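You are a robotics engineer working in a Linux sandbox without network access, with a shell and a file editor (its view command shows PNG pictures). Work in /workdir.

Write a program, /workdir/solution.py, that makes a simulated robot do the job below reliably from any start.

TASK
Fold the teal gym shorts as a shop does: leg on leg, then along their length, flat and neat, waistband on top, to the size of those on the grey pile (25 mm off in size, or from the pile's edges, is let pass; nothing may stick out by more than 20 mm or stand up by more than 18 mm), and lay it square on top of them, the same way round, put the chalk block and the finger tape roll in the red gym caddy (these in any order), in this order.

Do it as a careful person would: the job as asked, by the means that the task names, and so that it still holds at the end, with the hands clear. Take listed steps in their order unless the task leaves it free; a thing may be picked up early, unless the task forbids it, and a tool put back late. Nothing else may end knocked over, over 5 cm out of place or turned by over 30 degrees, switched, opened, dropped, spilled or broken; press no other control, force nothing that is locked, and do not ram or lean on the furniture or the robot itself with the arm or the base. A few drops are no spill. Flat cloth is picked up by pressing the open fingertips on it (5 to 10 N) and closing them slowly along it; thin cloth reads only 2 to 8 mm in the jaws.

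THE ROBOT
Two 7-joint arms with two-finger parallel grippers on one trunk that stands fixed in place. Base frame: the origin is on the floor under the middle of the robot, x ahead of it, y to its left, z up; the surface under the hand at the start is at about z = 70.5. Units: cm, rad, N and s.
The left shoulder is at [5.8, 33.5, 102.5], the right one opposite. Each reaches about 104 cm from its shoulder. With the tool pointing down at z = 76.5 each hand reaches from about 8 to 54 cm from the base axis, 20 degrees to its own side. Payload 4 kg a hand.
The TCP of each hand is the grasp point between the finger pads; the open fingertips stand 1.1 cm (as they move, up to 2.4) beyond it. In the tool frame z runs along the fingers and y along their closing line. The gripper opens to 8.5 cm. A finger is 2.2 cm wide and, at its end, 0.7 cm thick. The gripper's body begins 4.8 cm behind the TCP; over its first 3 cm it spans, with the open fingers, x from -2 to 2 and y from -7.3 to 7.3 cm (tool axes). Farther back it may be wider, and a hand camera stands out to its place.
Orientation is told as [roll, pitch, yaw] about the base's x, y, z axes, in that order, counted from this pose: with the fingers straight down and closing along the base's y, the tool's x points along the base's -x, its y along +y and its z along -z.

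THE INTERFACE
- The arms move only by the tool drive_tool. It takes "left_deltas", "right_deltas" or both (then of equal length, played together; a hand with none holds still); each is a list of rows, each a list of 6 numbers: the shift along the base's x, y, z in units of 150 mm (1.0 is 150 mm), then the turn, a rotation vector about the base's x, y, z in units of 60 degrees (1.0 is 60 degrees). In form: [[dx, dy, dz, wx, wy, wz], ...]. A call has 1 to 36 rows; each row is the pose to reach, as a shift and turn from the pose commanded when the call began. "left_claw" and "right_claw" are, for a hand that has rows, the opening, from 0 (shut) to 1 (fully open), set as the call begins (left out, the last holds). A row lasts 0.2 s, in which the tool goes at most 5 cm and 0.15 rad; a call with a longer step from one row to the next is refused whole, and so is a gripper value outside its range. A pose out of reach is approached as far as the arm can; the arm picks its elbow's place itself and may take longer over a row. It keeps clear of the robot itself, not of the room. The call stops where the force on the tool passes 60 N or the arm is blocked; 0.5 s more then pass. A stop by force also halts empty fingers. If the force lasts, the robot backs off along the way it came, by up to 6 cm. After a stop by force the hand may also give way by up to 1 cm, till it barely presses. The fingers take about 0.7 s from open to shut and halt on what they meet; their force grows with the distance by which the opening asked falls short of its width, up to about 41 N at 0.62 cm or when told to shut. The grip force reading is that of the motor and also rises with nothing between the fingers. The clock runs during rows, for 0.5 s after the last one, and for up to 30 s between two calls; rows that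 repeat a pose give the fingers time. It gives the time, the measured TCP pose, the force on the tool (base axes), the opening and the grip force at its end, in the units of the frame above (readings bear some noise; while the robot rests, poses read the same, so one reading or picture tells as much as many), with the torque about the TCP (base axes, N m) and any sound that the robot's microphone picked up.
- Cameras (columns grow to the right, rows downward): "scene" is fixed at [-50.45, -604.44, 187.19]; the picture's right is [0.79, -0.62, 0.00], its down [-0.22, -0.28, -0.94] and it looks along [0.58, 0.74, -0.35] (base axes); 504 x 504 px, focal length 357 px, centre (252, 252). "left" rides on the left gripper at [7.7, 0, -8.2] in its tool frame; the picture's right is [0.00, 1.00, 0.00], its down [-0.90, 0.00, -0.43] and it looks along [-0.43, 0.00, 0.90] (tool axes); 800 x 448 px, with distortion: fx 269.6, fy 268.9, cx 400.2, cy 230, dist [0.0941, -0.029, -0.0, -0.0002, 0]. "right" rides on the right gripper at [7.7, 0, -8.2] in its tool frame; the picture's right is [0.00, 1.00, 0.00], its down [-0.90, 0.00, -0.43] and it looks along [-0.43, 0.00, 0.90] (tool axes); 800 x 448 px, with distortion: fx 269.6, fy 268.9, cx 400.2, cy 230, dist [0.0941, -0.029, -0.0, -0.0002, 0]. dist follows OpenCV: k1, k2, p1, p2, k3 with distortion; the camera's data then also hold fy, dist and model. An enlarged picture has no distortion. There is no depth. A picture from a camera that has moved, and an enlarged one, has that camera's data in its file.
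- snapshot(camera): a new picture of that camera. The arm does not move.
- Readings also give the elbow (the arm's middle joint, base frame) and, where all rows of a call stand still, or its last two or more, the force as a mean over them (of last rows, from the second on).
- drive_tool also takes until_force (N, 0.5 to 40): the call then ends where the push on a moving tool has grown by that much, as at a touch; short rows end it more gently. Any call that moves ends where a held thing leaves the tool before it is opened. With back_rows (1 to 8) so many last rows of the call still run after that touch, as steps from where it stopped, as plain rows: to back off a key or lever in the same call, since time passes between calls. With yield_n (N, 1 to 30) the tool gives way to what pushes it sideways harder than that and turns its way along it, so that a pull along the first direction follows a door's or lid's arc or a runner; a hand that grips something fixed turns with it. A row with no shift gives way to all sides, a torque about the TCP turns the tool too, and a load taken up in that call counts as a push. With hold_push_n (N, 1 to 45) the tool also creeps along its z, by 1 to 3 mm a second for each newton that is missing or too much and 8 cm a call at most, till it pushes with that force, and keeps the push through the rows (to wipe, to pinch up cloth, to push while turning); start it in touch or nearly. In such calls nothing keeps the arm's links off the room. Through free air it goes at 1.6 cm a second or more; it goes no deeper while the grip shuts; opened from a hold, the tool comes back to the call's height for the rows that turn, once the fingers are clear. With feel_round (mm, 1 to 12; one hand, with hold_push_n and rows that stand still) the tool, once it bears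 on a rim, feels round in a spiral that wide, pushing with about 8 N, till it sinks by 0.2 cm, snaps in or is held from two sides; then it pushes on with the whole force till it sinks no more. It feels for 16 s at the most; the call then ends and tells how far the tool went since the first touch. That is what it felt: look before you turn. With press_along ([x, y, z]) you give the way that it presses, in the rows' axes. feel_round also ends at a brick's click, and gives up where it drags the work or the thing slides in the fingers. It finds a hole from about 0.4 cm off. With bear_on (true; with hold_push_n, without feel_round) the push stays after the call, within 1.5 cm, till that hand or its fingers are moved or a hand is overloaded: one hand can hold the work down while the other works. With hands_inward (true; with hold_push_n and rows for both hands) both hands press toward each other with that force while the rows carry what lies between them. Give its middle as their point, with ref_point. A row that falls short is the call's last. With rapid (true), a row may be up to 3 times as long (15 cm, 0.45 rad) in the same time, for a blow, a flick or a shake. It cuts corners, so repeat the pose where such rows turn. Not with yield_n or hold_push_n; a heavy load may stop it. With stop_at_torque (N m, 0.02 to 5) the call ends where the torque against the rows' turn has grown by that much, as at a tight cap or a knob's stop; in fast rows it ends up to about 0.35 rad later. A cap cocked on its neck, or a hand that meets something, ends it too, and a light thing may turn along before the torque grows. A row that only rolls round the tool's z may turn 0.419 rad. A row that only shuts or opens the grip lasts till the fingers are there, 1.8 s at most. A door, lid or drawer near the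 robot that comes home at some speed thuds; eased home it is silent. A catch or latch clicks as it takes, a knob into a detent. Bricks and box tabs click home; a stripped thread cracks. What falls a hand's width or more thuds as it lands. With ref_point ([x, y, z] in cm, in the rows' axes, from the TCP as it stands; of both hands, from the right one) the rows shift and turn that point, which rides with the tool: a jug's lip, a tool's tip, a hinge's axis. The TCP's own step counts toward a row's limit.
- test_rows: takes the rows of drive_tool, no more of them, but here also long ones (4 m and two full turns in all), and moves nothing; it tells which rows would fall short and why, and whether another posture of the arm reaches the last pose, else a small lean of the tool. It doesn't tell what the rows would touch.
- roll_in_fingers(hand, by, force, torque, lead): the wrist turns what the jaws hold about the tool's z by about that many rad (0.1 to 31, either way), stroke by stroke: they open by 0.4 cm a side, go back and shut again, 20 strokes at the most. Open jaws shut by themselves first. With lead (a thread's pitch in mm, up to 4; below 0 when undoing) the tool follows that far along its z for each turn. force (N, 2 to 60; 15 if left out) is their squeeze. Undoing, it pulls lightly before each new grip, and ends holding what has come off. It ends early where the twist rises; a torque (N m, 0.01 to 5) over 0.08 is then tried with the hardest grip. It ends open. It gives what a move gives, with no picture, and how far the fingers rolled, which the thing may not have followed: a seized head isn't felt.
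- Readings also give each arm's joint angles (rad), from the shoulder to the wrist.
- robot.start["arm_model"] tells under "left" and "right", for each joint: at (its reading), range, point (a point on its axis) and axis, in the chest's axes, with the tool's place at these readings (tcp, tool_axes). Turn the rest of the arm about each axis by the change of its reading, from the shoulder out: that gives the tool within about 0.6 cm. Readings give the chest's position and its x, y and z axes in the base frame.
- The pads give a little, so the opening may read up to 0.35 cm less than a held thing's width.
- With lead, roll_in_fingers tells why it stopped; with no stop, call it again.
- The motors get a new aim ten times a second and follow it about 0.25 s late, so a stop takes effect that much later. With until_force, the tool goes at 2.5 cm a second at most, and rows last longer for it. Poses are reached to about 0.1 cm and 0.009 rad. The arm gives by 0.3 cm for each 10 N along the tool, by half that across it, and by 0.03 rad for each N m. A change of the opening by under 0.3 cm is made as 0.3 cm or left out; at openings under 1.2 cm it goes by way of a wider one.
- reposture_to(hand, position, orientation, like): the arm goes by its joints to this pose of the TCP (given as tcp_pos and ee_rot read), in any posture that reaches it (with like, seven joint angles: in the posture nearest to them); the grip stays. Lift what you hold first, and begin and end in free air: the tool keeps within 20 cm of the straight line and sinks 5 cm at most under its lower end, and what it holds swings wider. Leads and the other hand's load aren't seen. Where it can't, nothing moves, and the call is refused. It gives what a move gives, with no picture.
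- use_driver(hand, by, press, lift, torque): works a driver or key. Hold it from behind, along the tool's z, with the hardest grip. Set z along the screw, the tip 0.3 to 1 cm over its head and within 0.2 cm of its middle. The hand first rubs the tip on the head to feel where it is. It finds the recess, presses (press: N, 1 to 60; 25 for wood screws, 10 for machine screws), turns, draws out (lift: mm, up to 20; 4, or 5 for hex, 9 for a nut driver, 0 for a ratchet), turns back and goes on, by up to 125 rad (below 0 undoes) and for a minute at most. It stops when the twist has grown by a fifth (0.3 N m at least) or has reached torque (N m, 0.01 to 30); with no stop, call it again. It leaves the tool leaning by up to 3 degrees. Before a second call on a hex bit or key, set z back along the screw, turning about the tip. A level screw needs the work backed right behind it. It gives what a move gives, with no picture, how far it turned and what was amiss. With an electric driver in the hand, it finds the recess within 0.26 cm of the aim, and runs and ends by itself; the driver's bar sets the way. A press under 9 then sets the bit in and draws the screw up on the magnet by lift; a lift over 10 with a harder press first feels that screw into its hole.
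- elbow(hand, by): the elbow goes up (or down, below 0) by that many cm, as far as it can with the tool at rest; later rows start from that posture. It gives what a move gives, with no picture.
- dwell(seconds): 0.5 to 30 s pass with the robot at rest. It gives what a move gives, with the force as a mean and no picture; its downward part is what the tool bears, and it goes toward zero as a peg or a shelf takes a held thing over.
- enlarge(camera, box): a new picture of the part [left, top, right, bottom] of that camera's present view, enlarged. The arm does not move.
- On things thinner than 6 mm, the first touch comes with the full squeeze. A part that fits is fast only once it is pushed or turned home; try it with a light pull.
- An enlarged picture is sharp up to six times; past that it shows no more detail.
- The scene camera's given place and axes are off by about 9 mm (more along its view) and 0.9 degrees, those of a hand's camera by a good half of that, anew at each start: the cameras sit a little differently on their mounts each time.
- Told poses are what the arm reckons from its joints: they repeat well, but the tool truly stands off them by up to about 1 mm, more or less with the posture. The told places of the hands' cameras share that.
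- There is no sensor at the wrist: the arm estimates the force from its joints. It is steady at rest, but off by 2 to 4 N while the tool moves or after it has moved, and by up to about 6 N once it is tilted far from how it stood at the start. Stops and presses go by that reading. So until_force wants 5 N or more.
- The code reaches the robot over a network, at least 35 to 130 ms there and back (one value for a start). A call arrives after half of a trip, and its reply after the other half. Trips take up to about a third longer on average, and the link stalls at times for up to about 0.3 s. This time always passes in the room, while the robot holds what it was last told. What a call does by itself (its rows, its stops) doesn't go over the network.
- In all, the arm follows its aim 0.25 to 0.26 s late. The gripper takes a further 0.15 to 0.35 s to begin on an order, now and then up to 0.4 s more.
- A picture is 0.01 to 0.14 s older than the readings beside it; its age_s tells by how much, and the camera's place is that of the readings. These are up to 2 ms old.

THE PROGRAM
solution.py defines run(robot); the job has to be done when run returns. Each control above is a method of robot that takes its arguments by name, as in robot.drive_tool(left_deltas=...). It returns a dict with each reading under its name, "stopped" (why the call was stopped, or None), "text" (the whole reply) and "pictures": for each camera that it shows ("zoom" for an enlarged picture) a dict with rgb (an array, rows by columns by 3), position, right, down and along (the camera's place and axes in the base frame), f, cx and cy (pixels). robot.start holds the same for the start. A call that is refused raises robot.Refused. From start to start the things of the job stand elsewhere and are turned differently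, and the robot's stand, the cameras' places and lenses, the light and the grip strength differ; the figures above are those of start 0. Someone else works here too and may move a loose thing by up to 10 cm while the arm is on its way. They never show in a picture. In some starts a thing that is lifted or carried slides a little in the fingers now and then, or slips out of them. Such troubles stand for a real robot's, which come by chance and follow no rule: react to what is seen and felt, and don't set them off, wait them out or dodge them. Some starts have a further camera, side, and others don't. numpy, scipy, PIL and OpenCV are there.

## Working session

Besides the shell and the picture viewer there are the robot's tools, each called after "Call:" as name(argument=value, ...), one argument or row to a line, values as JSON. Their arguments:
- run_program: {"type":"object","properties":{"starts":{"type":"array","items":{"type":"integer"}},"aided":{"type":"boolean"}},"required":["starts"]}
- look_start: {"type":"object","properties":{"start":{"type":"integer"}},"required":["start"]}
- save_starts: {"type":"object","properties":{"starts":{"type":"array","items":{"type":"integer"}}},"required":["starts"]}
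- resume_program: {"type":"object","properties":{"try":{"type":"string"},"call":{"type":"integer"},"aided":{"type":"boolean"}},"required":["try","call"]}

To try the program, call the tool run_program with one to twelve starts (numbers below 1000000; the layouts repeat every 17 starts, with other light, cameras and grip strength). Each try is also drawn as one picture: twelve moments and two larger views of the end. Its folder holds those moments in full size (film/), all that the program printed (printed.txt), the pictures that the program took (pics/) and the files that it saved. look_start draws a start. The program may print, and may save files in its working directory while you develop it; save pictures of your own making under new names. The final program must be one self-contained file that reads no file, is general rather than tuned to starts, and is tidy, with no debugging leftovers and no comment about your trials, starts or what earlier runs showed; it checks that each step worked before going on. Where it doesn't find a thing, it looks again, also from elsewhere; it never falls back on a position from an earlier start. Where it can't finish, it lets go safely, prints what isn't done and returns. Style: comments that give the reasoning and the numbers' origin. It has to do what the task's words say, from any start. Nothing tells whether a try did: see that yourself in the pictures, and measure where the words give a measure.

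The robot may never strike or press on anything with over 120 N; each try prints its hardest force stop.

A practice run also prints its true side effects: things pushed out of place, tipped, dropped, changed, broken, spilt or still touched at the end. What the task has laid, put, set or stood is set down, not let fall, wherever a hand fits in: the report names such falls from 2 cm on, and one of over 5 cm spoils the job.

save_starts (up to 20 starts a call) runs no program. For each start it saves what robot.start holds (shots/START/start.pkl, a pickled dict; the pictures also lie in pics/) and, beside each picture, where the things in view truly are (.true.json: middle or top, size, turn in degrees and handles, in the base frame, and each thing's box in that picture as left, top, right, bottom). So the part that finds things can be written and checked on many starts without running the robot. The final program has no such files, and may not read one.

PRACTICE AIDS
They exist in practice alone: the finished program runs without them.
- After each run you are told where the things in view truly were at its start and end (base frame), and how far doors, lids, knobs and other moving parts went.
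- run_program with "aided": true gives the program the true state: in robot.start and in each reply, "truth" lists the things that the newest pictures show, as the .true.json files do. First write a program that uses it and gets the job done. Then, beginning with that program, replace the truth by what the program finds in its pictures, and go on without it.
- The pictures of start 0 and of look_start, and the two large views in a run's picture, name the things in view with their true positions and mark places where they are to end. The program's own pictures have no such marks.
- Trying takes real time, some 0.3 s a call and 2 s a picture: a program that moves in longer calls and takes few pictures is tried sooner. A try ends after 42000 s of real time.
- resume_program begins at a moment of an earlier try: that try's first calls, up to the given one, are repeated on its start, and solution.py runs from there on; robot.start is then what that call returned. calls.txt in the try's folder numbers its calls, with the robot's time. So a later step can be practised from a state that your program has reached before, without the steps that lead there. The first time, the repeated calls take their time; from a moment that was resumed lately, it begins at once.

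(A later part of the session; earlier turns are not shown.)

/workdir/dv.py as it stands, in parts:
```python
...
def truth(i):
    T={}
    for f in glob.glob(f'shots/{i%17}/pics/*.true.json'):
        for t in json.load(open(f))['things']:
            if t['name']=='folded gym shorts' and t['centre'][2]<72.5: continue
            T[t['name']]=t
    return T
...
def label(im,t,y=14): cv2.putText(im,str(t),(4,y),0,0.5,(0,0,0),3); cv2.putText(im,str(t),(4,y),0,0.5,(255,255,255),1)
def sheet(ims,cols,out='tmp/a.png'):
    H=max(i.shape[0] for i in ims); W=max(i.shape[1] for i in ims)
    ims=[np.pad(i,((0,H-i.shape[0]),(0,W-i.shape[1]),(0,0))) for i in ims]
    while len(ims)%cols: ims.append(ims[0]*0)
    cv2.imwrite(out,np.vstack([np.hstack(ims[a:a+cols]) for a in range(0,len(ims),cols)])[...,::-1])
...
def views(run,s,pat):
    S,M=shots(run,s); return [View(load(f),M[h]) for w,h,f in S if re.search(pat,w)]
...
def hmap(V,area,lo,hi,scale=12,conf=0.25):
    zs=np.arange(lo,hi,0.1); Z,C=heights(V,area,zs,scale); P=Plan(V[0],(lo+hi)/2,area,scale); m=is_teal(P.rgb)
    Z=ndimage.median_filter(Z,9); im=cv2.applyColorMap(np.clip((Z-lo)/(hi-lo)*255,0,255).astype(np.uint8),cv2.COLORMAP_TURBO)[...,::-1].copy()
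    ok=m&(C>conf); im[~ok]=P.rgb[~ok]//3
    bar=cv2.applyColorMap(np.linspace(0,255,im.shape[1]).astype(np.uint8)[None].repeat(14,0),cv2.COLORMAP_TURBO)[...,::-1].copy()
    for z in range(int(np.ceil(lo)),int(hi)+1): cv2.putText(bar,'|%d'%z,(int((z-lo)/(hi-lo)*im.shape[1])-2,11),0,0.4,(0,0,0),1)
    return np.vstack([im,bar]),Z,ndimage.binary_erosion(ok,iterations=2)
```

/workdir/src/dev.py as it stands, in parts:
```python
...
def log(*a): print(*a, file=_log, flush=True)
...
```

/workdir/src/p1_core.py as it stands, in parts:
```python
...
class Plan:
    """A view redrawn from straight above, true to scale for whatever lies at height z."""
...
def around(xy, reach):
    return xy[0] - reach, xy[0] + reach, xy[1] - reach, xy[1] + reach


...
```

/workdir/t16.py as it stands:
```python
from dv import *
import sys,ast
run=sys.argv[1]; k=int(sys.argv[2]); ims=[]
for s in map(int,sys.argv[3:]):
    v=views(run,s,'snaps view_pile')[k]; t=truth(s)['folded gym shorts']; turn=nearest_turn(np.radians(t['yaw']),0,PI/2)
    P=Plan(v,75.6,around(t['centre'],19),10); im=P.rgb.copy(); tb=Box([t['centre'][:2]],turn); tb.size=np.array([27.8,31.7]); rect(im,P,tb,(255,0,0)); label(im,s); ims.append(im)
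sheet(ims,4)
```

Call:
run_program(
  starts=[17,18,19,20,21,22,23,24,25,26,27,28],
  aided=true,
)

```text
start 17: the program ran to its end; ended at 320 s after 250 calls; force stops 0; side effects: none; picture: runs/018_start17/film.png
truly, at the start (base frame, cm): teal gym shorts middle [55.5, -17.3, 74.0], its own corners (two of the hem, then the upper outer ends) [[60.4, -18.4, 70.6], [59.9, -6.6, 70.6], [48.8, -5.4, 71.0], [46.5, -20.2, 70.7]], the middle of its top edge [53.4, -9.6, 70.6], 18% lying open; chalk block middle [73.6, 32.1, 72.0], turned -81.0 degrees; red gym caddy top [73.2, 16.5, 70.9], turned -90.0 degrees; finger tape roll middle [73.0, 43.3, 71.7], turned -83.0 degrees; folded gym shorts middle [49.6, 31.5, 73.3], turned -88.0 degrees; folded gym shorts middle [48.8, 31.3, 71.7], turned -91.0 degrees; linen tray middle [49.9, 32.1, 71.1], turned -90.0 degrees; coffee pad middle [75.0, -52.5, 72.3], turned 0.0 degrees; coffee mill middle [64.0, -62.0, 78.8], turned -90.0 degrees; coffee pad middle [75.0, -52.5, 71.1], turned 0.0 degrees; coffee mill drawer middle [61.8, -62.0, 73.7], slid to 0.0 (shut 0.0, open 7.5); coffee mill crank middle [64.0, -68.7, 90.3], turned to 0.0 degrees (shut 0.0, open 360.0)
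truly, at the end (base frame, cm): teal gym shorts middle [48.5, 32.8, 75.1], its own corners (two of the hem, then the upper outer ends) [[54.2, 21.5, 74.3], [57.0, 18.1, 73.9], [62.5, 26.7, 74.8], [60.5, 28.5, 76.8]], the middle of its top edge [63.4, 45.1, 74.5], 30% lying open; chalk block middle [72.4, 12.3, 72.4], turned -92.0 degrees; red gym caddy top [72.5, 16.3, 70.9], turned -92.0 degrees; finger tape roll middle [72.4, 20.0, 72.1], turned -83.0 degrees; gym caddy middle [72.5, 16.3, 72.7], turned -92.0 degrees; folded gym shorts middle [49.6, 31.5, 73.3], turned -88.0 degrees; folded gym shorts middle [48.8, 31.3, 71.7], turned -91.0 degrees; linen tray middle [50.0, 32.1, 71.1], turned -90.0 degrees
truly, parts that move: coffee mill drawer slides from 0 (shut) to 75 (open) mm: 0 at the start, 0 to 0 on the way, 0 at the end; coffee mill crank turns from 0 (shut) to 360 (open) degrees: 0 at the start, 0 to 0 on the way, 0 at the end
Trying again: the chalk block has moved

start 18: the program ran to its end; ended at 306 s after 241 calls; force stops 0; side effects: none; picture: runs/018_start18/film.png
truly, at the start (base frame, cm): teal gym shorts middle [45.5, -12.3, 74.0], its own corners (two of the hem, then the upper outer ends) [[50.4, -13.4, 70.6], [49.9, -1.6, 70.6], [38.8, -0.4, 71.0], [36.5, -15.2, 70.7]], the middle of its top edge [43.4, -4.6, 70.6], 18% lying open; chalk block middle [61.1, 36.4, 72.0], turned -104.0 degrees; red gym caddy top [62.3, 21.2, 70.9], turned -92.0 degrees; finger tape roll middle [60.8, 46.0, 71.7], turned -97.0 degrees; gym caddy middle [62.3, 21.2, 72.7], turned -92.0 degrees; folded gym shorts middle [37.2, 34.0, 73.3], turned -89.0 degrees; folded gym shorts middle [36.4, 33.8, 71.7], turned -91.0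 degrees; linen tray middle [37.6, 34.5, 71.1], turned -90.0 degrees; coffee mill crank middle [54.0, -63.7, 90.3], turned to 0.0 degrees (shut 0.0, open 360.0); coffee mill middle [54.0, -57.0, 78.8], turned -90.0 degrees; coffee pad middle [65.0, -47.5, 72.3], turned 0.0 degrees; coffee mill drawer middle [51.8, -57.0, 73.7], slid to 0.0 (shut 0.0, open 7.5); coffee pad middle [65.0, -47.5, 71.1], turned 0.0 degrees; coffee dripper middle [75.7, -52.8, 86.4], turned 170.0 degrees
truly, at the end (base frame, cm): teal gym shorts middle [36.2, 34.9, 75.1], its own corners (two of the hem, then the upper outer ends) [[42.0, 20.9, 74.2], [46.2, 21.5, 73.8], [50.2, 29.2, 74.9], [48.6, 31.3, 76.1]], the middle of its top edge [50.0, 47.7, 75.3], 29% lying open; chalk block middle [61.9, 16.9, 72.4], turned -90.0 degrees; red gym caddy top [62.3, 21.2, 70.9], turned -92.0 degrees; finger tape roll middle [62.2, 24.7, 72.1], turned -97.0 degrees; gym caddy middle [62.3, 21.2, 72.7], turned -92.0 degrees; folded gym shorts middle [37.2, 34.0, 73.3], turned -89.0 degrees; folded gym shorts middle [36.4, 33.8, 71.7], turned -91.0 degrees; linen tray middle [37.6, 34.5, 71.1], turned -90.0 degrees
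truly, parts that move: coffee mill crank turns from 0 (shut) to 360 (open) degrees: 0 at the start, 0 to 0 on the way, 0 at the end; coffee mill drawer slides from 0 (shut) to 75 (open) mm: 0 at the start, 0 to 0 on the way, 0 at the end

start 19: the program ran to its end; ended at 308 s after 247 calls; force stops 0; side effects: none; picture: runs/018_start19/film.png
truly, at the start (base frame, cm): teal gym shorts middle [50.5, -12.3, 74.0], its own corners (two of the hem, then the upper outer ends) [[55.4, -13.4, 70.6], [54.9, -1.6, 70.6], [43.8, -0.4, 71.0], [41.5, -15.2, 70.7]], the middle of its top edge [48.4, -4.6, 70.6], 18% lying open; chalk block middle [68.6, 36.6, 72.0], turned -72.0 degrees; red gym caddy top [66.7, 22.4, 70.9], turned -89.0 degrees; finger tape roll middle [67.3, 45.8, 71.7], turned -69.0 degrees; folded gym shorts middle [41.0, 36.4, 73.3], turned -90.0 degrees; folded gym shorts middle [40.2, 36.3, 71.7], turned -92.0 degrees; linen tray middle [41.4, 37.0, 71.1], turned -91.0 degrees; gym caddy middle [66.7, 22.4, 72.7], turned -89.0 degrees; coffee mill crank middle [59.0, -63.7, 90.3], turned to 0.0 degrees (shut 0.0, open 360.0)
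truly, at the end (base frame, cm): teal gym shorts middle [39.7, 38.4, 75.1], its own corners (two of the hem, then the upper outer ends) [[45.5, 25.1, 74.3], [48.2, 21.9, 75.0], [54.8, 36.1, 74.3], [52.0, 35.0, 76.1]], the middle of its top edge [52.6, 52.4, 75.6], 31% lying open; chalk block middle [68.6, 36.6, 72.0], turned -72.0 degrees; red gym caddy top [66.7, 22.4, 70.9], turned -89.0 degrees; finger tape roll middle [67.3, 45.8, 71.7], turned -69.0 degrees; gym caddy middle [66.7, 22.4, 72.7], turned -89.0 degrees; folded gym shorts middle [41.0, 36.4, 73.3], turned -90.0 degrees; folded gym shorts middle [40.2, 36.3, 71.7], turned -92.0 degrees; linen tray middle [41.4, 37.0, 71.1], turned -91.0 degrees
truly, parts that move: coffee mill crank turns from 0 (shut) to 360 (open) degrees: 0 at the start, 0 to 0 on the way, 0 at the end; coffee mill drawer slides from 0 (shut) to 75 (open) mm: 0 at the start, 0 to 0 on the way, 0 at the end
Trying again: the chalk block has moved
Trying again: the chalk block has moved
Trying again: the chalk block has moved
Trying again: the chalk block has moved
Trying again: the chalk block has moved
Trying again: the chalk block has moved
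the caddy" % thing.name)
<run_path>.Failed: the chalk block could not be put in the caddy

start 20: the program ran to its end; ended at 308 s after 241 calls; force stops 0; side effects: none; picture: runs/018_start20/film.png
truly, at the start (base frame, cm): teal gym shorts middle [45.5, 2.7, 74.0], its own corners (two of the hem, then the upper outer ends) [[50.4, 1.6, 70.6], [49.9, 13.4, 70.6], [38.8, 14.6, 71.0], [36.5, -0.2, 70.7]], the middle of its top edge [43.4, 10.4, 70.6], 18% lying open; chalk block middle [64.7, 52.0, 72.0], turned -122.0 degrees; red gym caddy top [63.2, 36.5, 70.9], turned -90.0 degrees; finger tape roll middle [61.6, 62.8, 71.7], turned -107.0 degrees; coffee pad middle [65.0, -32.5, 72.3], turned 0.0 degrees; coffee pad middle [65.0, -32.5, 71.1], turned 0.0 degrees; folded gym shorts middle [37.8, 47.5, 73.3], turned -90.0 degrees; gym caddy middle [63.2, 36.5, 72.7], turned -90.0 degrees; coffee mill middle [54.0, -42.0, 78.8], turned -90.0 degrees; coffee mill crank middle [54.0, -48.7, 90.3], turned to 0.0 degrees (shut 0.0, open 360.0); coffee dripper middle [75.7, -37.8, 86.4], turned 170.0 degrees; folded gym shorts middle [37.0, 47.4, 71.7], turned -93.0 degrees; linen tray middle [38.2, 48.0, 71.1], turned -92.0 degrees; coffee mill drawer middle [51.8, -42.0, 73.7], slid to 0.0 (shut 0.0, open 7.5); coffee carafe middle [75.4, -37.7, 76.3], turned 170.0 degrees
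truly, at the end (base frame, cm): teal gym shorts middle [37.1, 47.9, 75.2], its own corners (two of the hem, then the upper outer ends) [[42.5, 37.6, 74.2], [45.8, 33.2, 73.3], [51.6, 42.5, 74.5], [49.5, 44.0, 76.6]], the middle of its top edge [51.7, 60.9, 75.6], 30% lying open; chalk block middle [62.8, 32.3, 72.4], turned -90.0 degrees; red gym caddy top [63.2, 36.5, 70.9], turned -90.0 degrees; finger tape roll middle [63.0, 40.2, 72.1], turned -107.0 degrees; gym caddy middle [63.2, 36.5, 72.7], turned -90.0 degrees; folded gym shorts middle [37.8, 47.5, 73.3], turned -90.0 degrees; folded gym shorts middle [37.0, 47.4, 71.7], turned -93.0 degrees; linen tray middle [38.2, 48.0, 71.1], turned -92.0 degrees
truly, parts that move: coffee mill crank turns from 0 (shut) to 360 (open) degrees: 0 at the start, 0 to 0 on the way, 0 at the end; coffee mill drawer slides from 0 (shut) to 75 (open) mm: 0 at the start, 0 to 0 on the way, 0 at the end

start 21: the program ran to its end; ended at 315 s after 247 calls; force stops 0; side effects: none; picture: runs/018_start21/film.png
truly, at the start (base frame, cm): teal gym shorts middle [55.5, -2.3, 74.0], its own corners (two of the hem, then the upper outer ends) [[60.4, -3.4, 70.6], [59.9, 8.4, 70.6], [48.8, 9.6, 71.0], [46.5, -5.2, 70.7]], the middle of its top edge [53.4, 5.4, 70.6], 18% lying open; chalk block middle [70.7, 43.8, 72.0], turned -81.0 degrees; red gym caddy top [72.3, 28.6, 70.9], turned -93.0 degrees; finger tape roll middle [72.4, 53.3, 71.7], turned -79.0 degrees; folded gym shorts middle [47.8, 43.5, 73.3], turned -89.0 degrees; coffee mill crank middle [64.0, -53.7, 90.3], turned to 0.0 degrees (shut 0.0, open 360.0); folded gym shorts middle [47.0, 43.2, 71.7], turned -91.0 degrees; linen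 tray middle [48.2, 44.0, 71.1], turned -90.0 degrees; coffee mill middle [64.0, -47.0, 78.8], turned -90.0 degrees; gym caddy middle [72.3, 28.6, 72.7], turned -93.0 degrees; coffee mill drawer middle [61.8, -47.0, 73.7], slid to 0.0 (shut 0.0, open 7.5); coffee pad middle [75.0, -37.5, 72.3], turned 0.0 degrees; coffee pad middle [75.0, -37.5, 71.1], turned 0.0 degrees; coffee dripper middle [85.7, -42.8, 86.4], turned 170.0 degrees
truly, at the end (base frame, cm): teal gym shorts middle [45.9, 45.2, 75.1], its own corners (two of the hem, then the upper outer ends) [[52.4, 30.7, 74.3], [55.7, 32.2, 74.9], [60.4, 40.5, 74.9], [58.7, 41.6, 76.1]], the middle of its top edge [59.8, 58.8, 75.8], 31% lying open; chalk block middle [71.8, 24.2, 72.4], turned -90.0 degrees; red gym caddy top [72.3, 28.6, 70.9], turned -93.0 degrees; finger tape roll middle [72.4, 32.0, 72.1], turned -79.0 degrees; gym caddy middle [72.3, 28.6, 72.7], turned -93.0 degrees; folded gym shorts middle [47.8, 43.5, 73.3], turned -89.0 degrees; folded gym shorts middle [47.0, 43.2, 71.7], turned -91.0 degrees; linen tray middle [48.2, 44.0, 71.1], turned -90.0 degrees
truly, parts that move: coffee mill crank turns from 0 (shut) to 360 (open) degrees: 0 at the start, 0 to 0 on the way, 0 at the end; coffee mill drawer slides from 0 (shut) to 75 (open) mm: 0 at the start, 0 to 0 on the way, 0 at the end

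start 22: the program ran to its end; ended at 312 s after 242 calls; force stops 0; side effects: none; picture: runs/018_start22/film.png
truly, at the start (base frame, cm): teal gym shorts middle [50.5, -2.3, 74.0], its own corners (two of the hem, then the upper outer ends) [[55.4, -3.4, 70.6], [54.9, 8.4, 70.6], [43.8, 9.6, 71.0], [41.5, -5.2, 70.7]], the middle of its top edge [48.4, 5.4, 70.6], 18% lying open; chalk block middle [69.8, 45.3, 72.0], turned -108.0 degrees; red gym caddy top [67.9, 31.3, 70.9], turned -92.0 degrees; finger tape roll middle [68.5, 53.5, 71.7], turned -92.0 degrees; folded gym shorts middle [42.7, 41.4, 73.3], turned -93.0 degrees; gym caddy middle [67.9, 31.3, 72.7], turned -92.0 degrees; folded gym shorts middle [41.8, 41.8, 71.7], turned -96.0 degrees; linen tray middle [43.1, 41.9, 71.1], turned -95.0 degrees; coffee pad middle [70.0, -37.5, 72.3], turned 0.0 degrees; coffee pad middle [70.0, -37.5, 71.1], turned 0.0 degrees; coffee mill crank middle [59.0, -53.7, 90.3], turned to 0.0 degrees (shut 0.0, open 360.0); coffee mill middle [59.0, -47.0, 78.8], turned -90.0 degrees; coffee mill drawer middle [56.8, -47.0, 73.7], slid to 0.0 (shut 0.0, open 7.5)
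truly, at the end (base frame, cm): teal gym shorts middle [41.4, 43.1, 75.1], its own corners (two of the hem, then the upper outer ends) [[47.0, 27.4, 74.4], [49.6, 30.0, 74.6], [56.2, 38.4, 74.6], [54.0, 39.2, 76.7]], the middle of its top edge [55.7, 56.5, 75.5], 30% lying open; chalk block middle [67.3, 27.2, 72.4], turned -90.0 degrees; red gym caddy top [67.9, 31.3, 70.9], turned -92.0 degrees; finger tape roll middle [67.9, 34.9, 72.1], turned -92.0 degrees; gym caddy middle [67.9, 31.3, 72.7], turned -92.0 degrees; folded gym shorts middle [42.7, 41.4, 73.3], turned -93.0 degrees; folded gym shorts middle [41.8, 41.8, 71.7], turned -96.0 degrees; linen tray middle [43.1, 41.9, 71.1], turned -95.0 degrees
truly, parts that move: coffee mill crank turns from 0 (shut) to 360 (open) degrees: 0 at the start, 0 to 0 on the way, 0 at the end; coffee mill drawer slides from 0 (shut) to 75 (open) mm: 0 at the start, 0 to 0 on the way, 0 at the end

start 23: the program ran to its end; ended at 299 s after 241 calls; force stops 0; side effects: none; picture: runs/018_start23/film.png
truly, at the start (base frame, cm): teal gym shorts middle [45.5, -7.3, 74.0], its own corners (two of the hem, then the upper outer ends) [[50.4, -8.4, 70.6], [49.9, 3.4, 70.6], [38.8, 4.6, 71.0], [36.5, -10.2, 70.7]], the middle of its top edge [43.4, 0.4, 70.6], 18% lying open; chalk block middle [60.4, 41.7, 72.0], turned -59.0 degrees; red gym caddy top [62.3, 26.5, 70.9], turned -90.0 degrees; finger tape roll middle [62.9, 51.8, 71.7], turned -82.0 degrees; gym caddy middle [62.3, 26.5, 72.7], turned -90.0 degrees; coffee pad middle [65.0, -42.5, 72.3], turned 0.0 degrees; folded gym shorts middle [37.4, 38.7, 73.3], turned -88.0 degrees; coffee pad middle [65.0, -42.5, 71.1], turned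 0.0 degrees; coffee mill crank middle [54.0, -58.7, 90.3], turned to 0.0 degrees (shut 0.0, open 360.0); coffee mill middle [54.0, -52.0, 78.8], turned -90.0 degrees; folded gym shorts middle [36.6, 38.5, 71.7], turned -90.0 degrees; linen tray middle [37.8, 39.2, 71.1], turned -89.0 degrees; coffee mill drawer middle [51.8, -52.0, 73.7], slid to 0.0 (shut 0.0, open 7.5); coffee dripper middle [75.7, -47.8, 86.4], turned 170.0 degrees; coffee carafe middle [75.4, -47.7, 76.3], turned 170.0 degrees
truly, at the end (base frame, cm): teal gym shorts middle [37.0, 40.2, 75.0], its own corners (two of the hem, then the upper outer ends) [[41.3, 27.3, 74.2], [45.4, 26.0, 74.0], [51.6, 34.6, 74.9], [48.6, 36.4, 76.8]], the middle of its top edge [51.5, 52.9, 74.8], 31% lying open; chalk block middle [61.9, 22.1, 72.4], turned -90.0 degrees; red gym caddy top [62.3, 26.5, 70.9], turned -90.0 degrees; finger tape roll middle [61.8, 29.9, 72.1], turned -82.0 degrees; gym caddy middle [62.3, 26.5, 72.7], turned -90.0 degrees; folded gym shorts middle [37.4, 38.7, 73.3], turned -88.0 degrees; folded gym shorts middle [36.6, 38.5, 71.7], turned -90.0 degrees; linen tray middle [37.8, 39.2, 71.1], turned -89.0 degrees
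truly, parts that move: coffee mill crank turns from 0 (shut) to 360 (open) degrees: 0 at the start, 0 to 0 on the way, 0 at the end; coffee mill drawer slides from 0 (shut) to 75 (open) mm: 0 at the start, 0 to 0 on the way, 0 at the end

start 24: the program ran to its end; ended at 129 s after 72 calls; force stops 0; side effects: none; picture: runs/018_start24/film.png
truly, at the start (base frame, cm): teal gym shorts middle [55.2, 4.5, 74.0], its own corners (two of the hem, then the upper outer ends) [[60.0, 3.5, 70.6], [59.3, 15.2, 70.6], [48.2, 16.2, 71.0], [46.2, 1.4, 70.7]], the middle of its top edge [52.9, 12.1, 70.6], 18% lying open; chalk block middle [71.1, 45.6, 72.0], turned -78.0 degrees; red gym caddy top [72.8, 31.7, 70.9], turned -92.0 degrees; finger tape roll middle [72.6, 53.3, 71.7], turned -94.0 degrees; folded gym shorts middle [48.9, 46.7, 73.3], turned -88.0 degrees; gym caddy middle [72.8, 31.7, 72.7], turned -92.0 degrees; linen tray middle [49.2, 47.2, 71.1], turned -89.0 degrees; folded gym shorts middle [48.1, 46.5, 71.7], turned -91.0 degrees; coffee mill crank middle [64.0, -53.7, 90.3], turned to 0.0 degrees (shut 0.0, open 360.0); coffee mill middle [64.0, -47.0, 78.8], turned -90.0 degrees; coffee mill drawer middle [61.8, -47.0, 73.7], slid to 0.0 (shut 0.0, open 7.5); coffee pad middle [75.0, -37.5, 72.3], turned 0.0 degrees; coffee pad middle [75.0, -37.5, 71.1], turned 0.0 degrees
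truly, at the end (base frame, cm): teal gym shorts middle [47.5, 48.5, 75.3], its own corners (two of the hem, then the upper outer ends) [[53.1, 35.5, 74.3], [58.7, 35.6, 74.9], [60.8, 43.1, 75.3], [59.5, 46.7, 76.8]], the middle of its top edge [60.8, 61.5, 75.1], 29% lying open; chalk block middle [71.1, 45.6, 72.0], turned -78.0 degrees; red gym caddy top [72.8, 31.7, 70.9], turned -92.0 degrees; finger tape roll middle [72.6, 53.3, 71.7], turned -94.0 degrees; folded gym shorts middle [48.9, 46.7, 73.3], turned -88.0 degrees; linen tray middle [49.2, 47.2, 71.1], turned -89.0 degrees; folded gym shorts middle [48.1, 46.5, 71.7], turned -91.0 degrees; gym caddy middle [72.8, 31.7, 72.7], turned -92.0 degrees
truly, parts that move: coffee mill crank turns from 0 (shut) to 360 (open) degrees: 0 at the start, 0 to 0 on the way, 0 at the end; coffee mill drawer slides from 0 (shut) to 75 (open) mm: 0 at the start, 0 to 0 on the way, 0 at the end
s not hold the shorts" % hand)
<run_path>.Failed: the right hand does not hold the shorts

start 25: the program ran to its end; ended at 308 s after 241 calls; force stops 0; side effects: none; picture: runs/018_start25/film.png
truly, at the start (base frame, cm): teal gym shorts middle [45.5, -7.3, 74.0], its own corners (two of the hem, then the upper outer ends) [[50.4, -8.4, 70.6], [49.9, 3.4, 70.6], [38.8, 4.6, 71.0], [36.5, -10.2, 70.7]], the middle of its top edge [43.4, 0.4, 70.6], 18% lying open; chalk block middle [64.3, 42.4, 72.0], turned -98.0 degrees; red gym caddy top [60.3, 27.0, 70.9], turned -89.0 degrees; finger tape roll middle [61.5, 53.6, 71.7], turned -105.0 degrees; gym caddy middle [60.3, 27.0, 72.7], turned -89.0 degrees; folded gym shorts middle [36.2, 38.8, 73.3], turned -91.0 degrees; folded gym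 shorts middle [35.4, 38.7, 71.7], turned -93.0 degrees; linen tray middle [36.6, 39.3, 71.1], turned -92.0 degrees
truly, at the end (base frame, cm): teal gym shorts middle [35.2, 39.9, 75.2], its own corners (two of the hem, then the upper outer ends) [[40.2, 26.7, 74.3], [45.0, 27.1, 74.7], [49.0, 33.8, 74.8], [47.9, 36.3, 75.9]], the middle of its top edge [49.4, 52.6, 74.7], 29% lying open; chalk block middle [60.3, 22.7, 72.4], turned -89.0 degrees; red gym caddy top [60.4, 27.0, 70.9], turned -89.0 degrees; finger tape roll middle [60.3, 30.4, 72.1], turned -106.0 degrees; gym caddy middle [60.4, 27.0, 72.7], turned -89.0 degrees; folded gym shorts middle [36.2, 38.8, 73.3], turned -91.0 degrees; folded gym shorts middle [35.4, 38.7, 71.7], turned -93.0 degrees; linen tray middle [36.6, 39.3, 71.1], turned -92.0 degrees
truly, parts that move: coffee mill crank turns from 0 (shut) to 360 (open) degrees: 0 at the start, 0 to 0 on the way, 0 at the end; coffee mill drawer slides from 0 (shut) to 75 (open) mm: 0 at the start, 0 to 0 on the way, 0 at the end

start 26: the program ran to its end; ended at 336 s after 243 calls; force stops 0; side effects: none; picture: runs/018_start26/film.png
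truly, at the start (base frame, cm): teal gym shorts middle [50.5, -7.3, 74.0], its own corners (two of the hem, then the upper outer ends) [[55.4, -8.4, 70.6], [54.9, 3.4, 70.6], [43.8, 4.6, 71.0], [41.5, -10.2, 70.7]], the middle of its top edge [48.4, 0.4, 70.6], 18% lying open; chalk block middle [69.2, 42.3, 72.0], turned -85.0 degrees; red gym caddy top [68.2, 26.5, 70.9], turned -90.0 degrees; finger tape roll middle [66.4, 51.6, 71.7], turned -90.0 degrees; folded gym shorts middle [42.7, 33.2, 73.3], turned -96.0 degrees; folded gym shorts middle [42.0, 33.9, 71.7], turned -98.0 degrees; linen tray middle [43.1, 33.7, 71.1], turned -97.0 degrees; gym caddy middle [68.2, 26.5, 72.7], turned -90.0 degrees
truly, at the end (base frame, cm): teal gym shorts middle [41.5, 35.0, 75.1], its own corners (two of the hem, then the upper outer ends) [[44.4, 22.0, 74.2], [47.4, 17.9, 74.2], [55.3, 28.9, 74.2], [53.3, 29.7, 76.4]], the middle of its top edge [56.5, 47.1, 75.3], 30% lying open; chalk block middle [67.7, 22.1, 72.4], turned -90.0 degrees; red gym caddy top [68.2, 26.5, 70.9], turned -90.0 degrees; finger tape roll middle [67.5, 29.8, 72.1], turned -90.0 degrees; gym caddy middle [68.2, 26.5, 72.7], turned -90.0 degrees; folded gym shorts middle [42.7, 33.2, 73.3], turned -96.0 degrees; folded gym shorts middle [42.0, 33.8, 71.7], turned -98.0 degrees; linen tray middle [43.1, 33.7, 71.1], turned -97.0 degrees
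truly, parts that move: coffee mill crank turns from 0 (shut) to 360 (open) degrees: 0 at the start, 0 to 0 on the way, 0 at the end; coffee mill drawer slides from 0 (shut) to 75 (open) mm: 0 at the start, 0 to 0 on the way, 0 at the end

start 27: the program ran to its end; ended at 323 s after 251 calls; force stops 0; side effects: none; picture: runs/018_start27/film.png
truly, at the start (base frame, cm): teal gym shorts middle [50.5, -12.3, 74.0], its own corners (two of the hem, then the upper outer ends) [[55.4, -13.4, 70.6], [54.9, -1.6, 70.6], [43.8, -0.4, 71.0], [41.5, -15.2, 70.7]], the middle of its top edge [48.4, -4.6, 70.6], 18% lying open; chalk block middle [68.9, 34.5, 72.0], turned -77.0 degrees; red gym caddy top [67.3, 19.7, 70.9], turned -84.0 degrees; finger tape roll middle [63.6, 46.2, 71.7], turned -99.0 degrees; folded gym shorts middle [41.7, 34.9, 73.3], turned -88.0 degrees; gym caddy middle [67.3, 19.7, 72.7], turned -84.0 degrees; coffee mill crank middle [59.0, -63.7, 90.3], turned to 0.0 degrees (shut 0.0, open 360.0); folded gym shorts middle [40.9, 34.7, 71.7], turned -91.0 degrees; linen tray middle [42.0, 35.5, 71.1], turned -90.0 degrees
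truly, at the end (base frame, cm): teal gym shorts middle [40.6, 36.6, 75.1], its own corners (two of the hem, then the upper outer ends) [[46.0, 22.8, 74.3], [51.5, 23.8, 74.6], [54.7, 31.2, 74.8], [52.7, 33.5, 76.6]], the middle of its top edge [54.3, 50.1, 74.7], 30% lying open; chalk block middle [67.6, 15.4, 72.4], turned -84.0 degrees; red gym caddy top [67.3, 19.6, 70.9], turned -84.0 degrees; finger tape roll middle [66.8, 23.2, 72.1], turned -100.0 degrees; gym caddy middle [67.3, 19.6, 72.7], turned -84.0 degrees; folded gym shorts middle [41.7, 34.9, 73.3], turned -88.0 degrees; folded gym shorts middle [40.9, 34.7, 71.7], turned -91.0 degrees; linen tray middle [42.1, 35.5, 71.1], turned -90.0 degrees
truly, parts that move: coffee mill crank turns from 0 (shut) to 360 (open) degrees: 0 at the start, 0 to 0 on the way, 0 at the end; coffee mill drawer slides from 0 (shut) to 75 (open) mm: 0 at the start, 0 to 0 on the way, 0 at the end
Trying again: the tape roll has moved

start 28: the program ran to its end; ended at 336 s after 254 calls; force stops 0; side effects: none; picture: runs/018_start28/film.png
truly, at the start (base frame, cm): teal gym shorts middle [55.5, -12.3, 74.0], its own corners (two of the hem, then the upper outer ends) [[60.4, -13.4, 70.6], [59.9, -1.6, 70.6], [48.8, -0.4, 71.0], [46.5, -15.2, 70.7]], the middle of its top edge [53.4, -4.6, 70.6], 18% lying open; chalk block middle [71.3, 37.5, 72.0], turned -87.0 degrees; red gym caddy top [72.7, 23.0, 70.9], turned -87.0 degrees; finger tape roll middle [71.8, 45.0, 71.7], turned -99.0 degrees; folded gym shorts middle [47.8, 30.1, 73.3], turned -85.0 degrees; folded gym shorts middle [47.0, 30.2, 71.7], turned -88.0 degrees; linen tray middle [48.1, 30.7, 71.1], turned -87.0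 degrees; gym caddy middle [72.7, 23.0, 72.7], turned -87.0 degrees
truly, at the end (base frame, cm): teal gym shorts middle [46.5, 31.9, 75.1], its own corners (two of the hem, then the upper outer ends) [[53.0, 17.9, 74.3], [57.7, 19.9, 74.7], [60.6, 27.7, 74.9], [59.1, 29.7, 76.9]], the middle of its top edge [58.9, 46.5, 74.8], 30% lying open; chalk block middle [72.7, 18.8, 72.4], turned -88.0 degrees; red gym caddy top [72.7, 23.0, 70.9], turned -87.0 degrees; finger tape roll middle [72.6, 26.5, 72.1], turned -157.0 degrees; gym caddy middle [72.7, 23.0, 72.7], turned -87.0 degrees; folded gym shorts middle [47.8, 30.1, 73.3], turned -85.0 degrees; folded gym shorts middle [47.1, 30.2, 71.7], turned -88.0 degrees; linen tray middle [48.1, 30.7, 71.1], turned -87.0 degrees
truly, parts that move: coffee mill drawer slides from 0 (shut) to 75 (open) mm: 0 at the start, 0 to 0 on the way, 0 at the end
Trying again: the fingers have missed the tape roll
```

```bash
cd /workdir; for s in $(seq 17 28); do grep -h "VAR\|PACKET\|FLAT\|TUG" runs/018_start$s/log.txt | sed 's/ near.right//; s/far.left//; s/pile \[[^]]*\]//; s/skew.*pat/pat/' | cut -c1-100; done; grep -h "!!" runs/018_start*/log.txt | sed 's/q\[[^]]*\]//g' | cut -c1-200 | head; python3 t16.py 018 -1 $(seq 17 28)
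```

```text
VAR 0 tug 0 pat 4.0
PACKET [-13.88 -12.38]  [13.12 15.37] size [27.   27.75]  top 79.0
TUG 2.8500000000000014
PACKET [-13.62 -14.38]  [13.88 14.25] size [27.5  28.62]  top 79.0
FLAT [77.8, 77.8, 77.8, 77.8, 77.8, 77.8, 77.8, 77.8]
PACKET [-13.75 -14.25]  [13.75 14.  ] size [27.5  28.25]  top 77.8
FLAT [77.6, 77.6, 77.6, 77.6, 77.6, 77.6, 77.6, 77.6]
PACKET [-13.75 -14.25]  [13.75 14.12] size [27.5  28.38]  top 77.6
VAR 6 tug 0 pat 0.0
PACKET [-13.68 -13.97]  [13.04 14.4 ] size [26.72 28.37]  top 78.4
TUG 2.23462079516176
PACKET [-13.68 -15.11]  [13.05 13.65] size [26.73 28.76]  top 78.7
FLAT [78.1, 78.2, 78.1, 78.1, 78.1, 78.1, 78.1, 78.1]
PACKET [-13.68 -15.11]  [12.8  13.43] size [26.48 28.54]  top 78.1
FLAT [78.1, 78.1, 78.1, 78.1, 78.1, 78.1, 78.1, 78.1]
PACKET [-13.66 -15.11]  [12.8  13.48] size [26.46 28.59]  top 78.1
VAR 15 tug 0 pat 4.0
PACKET [-13.83 -13.88]  [13.39 15.44] size [27.22 29.32]  top 78.2
TUG 1.2780145004458596
PACKET [-13.8  -14.79]  [13.51 15.56] size [27.32 30.35]  top 78.3
FLAT [77.9, 77.9, 77.9, 77.6, 77.6, 77.6, 77.6, 77.6]
PACKET [-13.74 -14.87]  [13.51 15.81] size [27.25 30.68]  top 77.6
FLAT [77.5, 77.6, 77.5, 77.5, 77.5, 77.5, 77.5, 77.5]
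PACKET [-13.8 -14.9]  [13.51 15.81] size [27.31 30.71]  top 77.5
VAR 12 tug 0 pat 4.0
PACKET [-13.71 -13.58]  [13.71 14.38] size [27.43 27.95]  top 78.1
TUG 2.6480589830797747
PACKET [-13.26 -15.34]  [13.9 13. ] size [27.15 28.34]  top 78.2
FLAT [78.2, 78.2, 78.0, 77.6, 77.6, 77.6, 77.6, 77.6]
PACKET [-13.18 -15.1 ]  [13.76 13.22] size [26.94 28.32]  top 77.6
FLAT [77.6, 77.6, 77.5, 77.5, 77.5, 77.5, 77.5, 77.5]
PACKET [-13.17 -15.09]  [13.64 13.35] size [26.81 28.44]  top 77.5
VAR 15 tug 0 pat 4.0
PACKET [-14.38 -14.25]  [12.38 14.75] size [26.75 29.  ]  top 78.6
TUG 1.6000000000000014
PACKET [-14.25 -15.  ]  [12.5 14.5] size [26.75 29.5 ]  top 78.7
FLAT [78.3, 78.3, 77.6, 77.6, 77.6, 77.6, 77.3, 77.3]
PACKET [-14.62 -15.  ]  [12.38 14.62] size [27.   29.62]  top 77.3
FLAT [77.3, 77.3, 77.2, 77.2, 77.2, 77.2, 77.2, 77.2]
PACKET [-14.62 -15.  ]  [12.5  14.75] size [27.12 29.75]  top 77.2
VAR 15 tug 0 pat 4.0
PACKET [-14.02 -13.97]  [13.36 14.86] size [27.39 28.83]  top 79.6
TUG 1.768580341499554
PACKET [-13.68 -15.11]  [13.77 14.58] size [27.45 29.68]  top 79.9
FLAT [78.5, 78.5, 78.5, 78.4, 78.4, 78.4, 78.4, 78.4]
PACKET [-14.06 -15.13]  [13.65 15.18] size [27.72 30.31]  top 78.4
FLAT [77.9, 78.0, 78.0, 78.0, 78.0, 78.0, 78.0, 78.0]
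PACKET [-14.12 -15.11]  [13.65 15.3 ] size [27.78 30.41]  top 78.0
VAR 15 tug 0 pat 4.0
PACKET [-13.38 -13.88]  [13.75 15.12] size [27.12 29.  ]  top 77.9
TUG 1.6000000000000014
PACKET [-13.38 -15.25]  [14.25 14.5 ] size [27.62 29.75]  top 78.2
FLAT [77.8, 77.8, 77.8, 77.6, 77.6, 77.6, 77.6, 77.5]
PACKET [-13.38 -15.25]  [14.  14.5] size [27.38 29.75]  top 77.5
FLAT [77.4, 77.4, 77.4, 77.4, 77.4, 77.4, 77.3, 77.3]
PACKET [-13.38 -15.25]  [14.12 14.62] size [27.5  29.88]  top 77.3
VAR 15 tug 0 pat 4.0
PACKET [-13.62 -14.  ]  [13.25 14.75] size [26.88 28.75]  top 78.3
    job.tug_legs(o,short); log('TUG',short)
VAR 9 tug 0 pat 2.0
PACKET [-13.55 -13.57]  [13.28 14.84] size [26.83 28.41]  top 79.2
TUG 2.1940901623902036
PACKET [-13.39 -14.33]  [13.47 13.61] size [26.85 27.94]  top 79.5
FLAT [78.2, 78.2, 78.1, 77.6, 77.6, 77.6, 77.6, 77.7]
PACKET [-13.45 -14.59]  [13.21 13.77] size [26.66 28.35]  top 77.7
FLAT [77.4, 77.4, 77.4, 77.4, 77.4, 77.4, 77.4, 77.4]
PACKET [-13.51 -14.6 ]  [13.1  13.87] size [26.6  28.47]  top 77.4
VAR 9 tug 0 pat 2.0
PACKET [-14.2  -13.79]  [12.73 15.68] size [26.94 29.47]  top 78.3
TUG 1.1336541426479343
PACKET [-13.95 -15.03]  [12.91 14.95] size [26.86 29.98]  top 78.3
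FLAT [78.2, 78.2, 78.2, 77.6, 77.6, 77.6, 77.5, 77.5]
PACKET [-13.85 -15.03]  [12.88 14.92] size [26.73 29.95]  top 77.5
FLAT [77.5, 77.6, 77.6, 77.3, 77.4, 77.4, 77.4, 77.4]
PACKET [-13.89 -15.05]  [12.88 14.86] size [26.77 29.91]  top 77.4
VAR 2 tug 2 pat 4.0
PACKET [-13.75 -13.38]  [13.5  15.12] size [27.25 28.5 ]  top 78.5
TUG 2.1000000000000014
PACKET [-13.75 -15.12]  [13.38 14.12] size [27.12 29.25]  top 79.1
FLAT [78.1, 78.0, 78.0, 78.0, 78.0, 78.0, 78.0, 77.9]
PACKET [-13.88 -15.  ]  [13.25 14.5 ] size [27.12 29.5 ]  top 77.9
FLAT [77.7, 77.7, 77.7, 77.7, 77.8, 77.8, 77.8, 77.7]
PACKET [-14.   -14.88]  [13.12 14.5 ] size [27.12 29.38]  top 77.7
VAR 13 tug 1 pat 4.0
PACKET [-13.74 -13.36]  [13.1  14.86] size [26.84 28.22]  top 78.6
TUG 2.376125101712333
PACKET [-13.29 -15.09]  [13.24 14.57] size [26.54 29.67]  top 78.7
FLAT [78.5, 78.5, 77.7, 77.9, 77.8, 77.8, 77.8, 77.8]
PACKET [-14.04 -15.08]  [13.35 14.78] size [27.39 29.86]  top 77.8
FLAT [77.8, 77.9, 77.7, 77.8, 77.8, 77.8, 77.8, 77.8]
PACKET [-14.05 -15.07]  [13.24 14.87] size [27.29 29.94]  top 77.8
69 drive pinch:647<tug_legs:901 t=124 R[55.9 34.4 87.5] w4.03 g0 F[0 1 0]  !! right hand out of reach, approached as far as the arm can: row 2 (row 2: joint 4 at its end (1 is at the shoulder); short 
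70 drive pinch:648<tug_legs:901 t=125 R[55.9 34.3 87.1] w4.03 g0 F[-1 0 1]  !! right hand out of reach, approached as far as the arm can: row 1 (row 1: joint 4 at its end (1 is at the shoulder); short
```

```bash
cd /workdir; cat > t17.py <<'E'
from dv import *
import sys
run=sys.argv[1]; ims=[]
for s in map(int,sys.argv[2:]):
    V=views(run,s,'enlar dev_stereo:.*<dev_main'); C=truth(s)['folded gym shorts']['centre']; area=around(C,18)
    top=[l.split()[-1] for l in open(f'runs/{run}_start{s}/log.txt') if l.startswith('PACKET')][-1]
    ims.append(Plan(V[-3],76,area,10).rgb)
    im,Z,ok=hmap(V[-3:],area,74.5,78.5,10); label(im,'%d med %.1f p99 %.1f top %s'%(s,np.median(Z[ok]),np.percentile(Z[ok],99),top)); ims.append(im)
sheet(ims,4)
E
python3 t17.py 018 17 18 20 22 25 26 27 28
```

```text
(no output)
```

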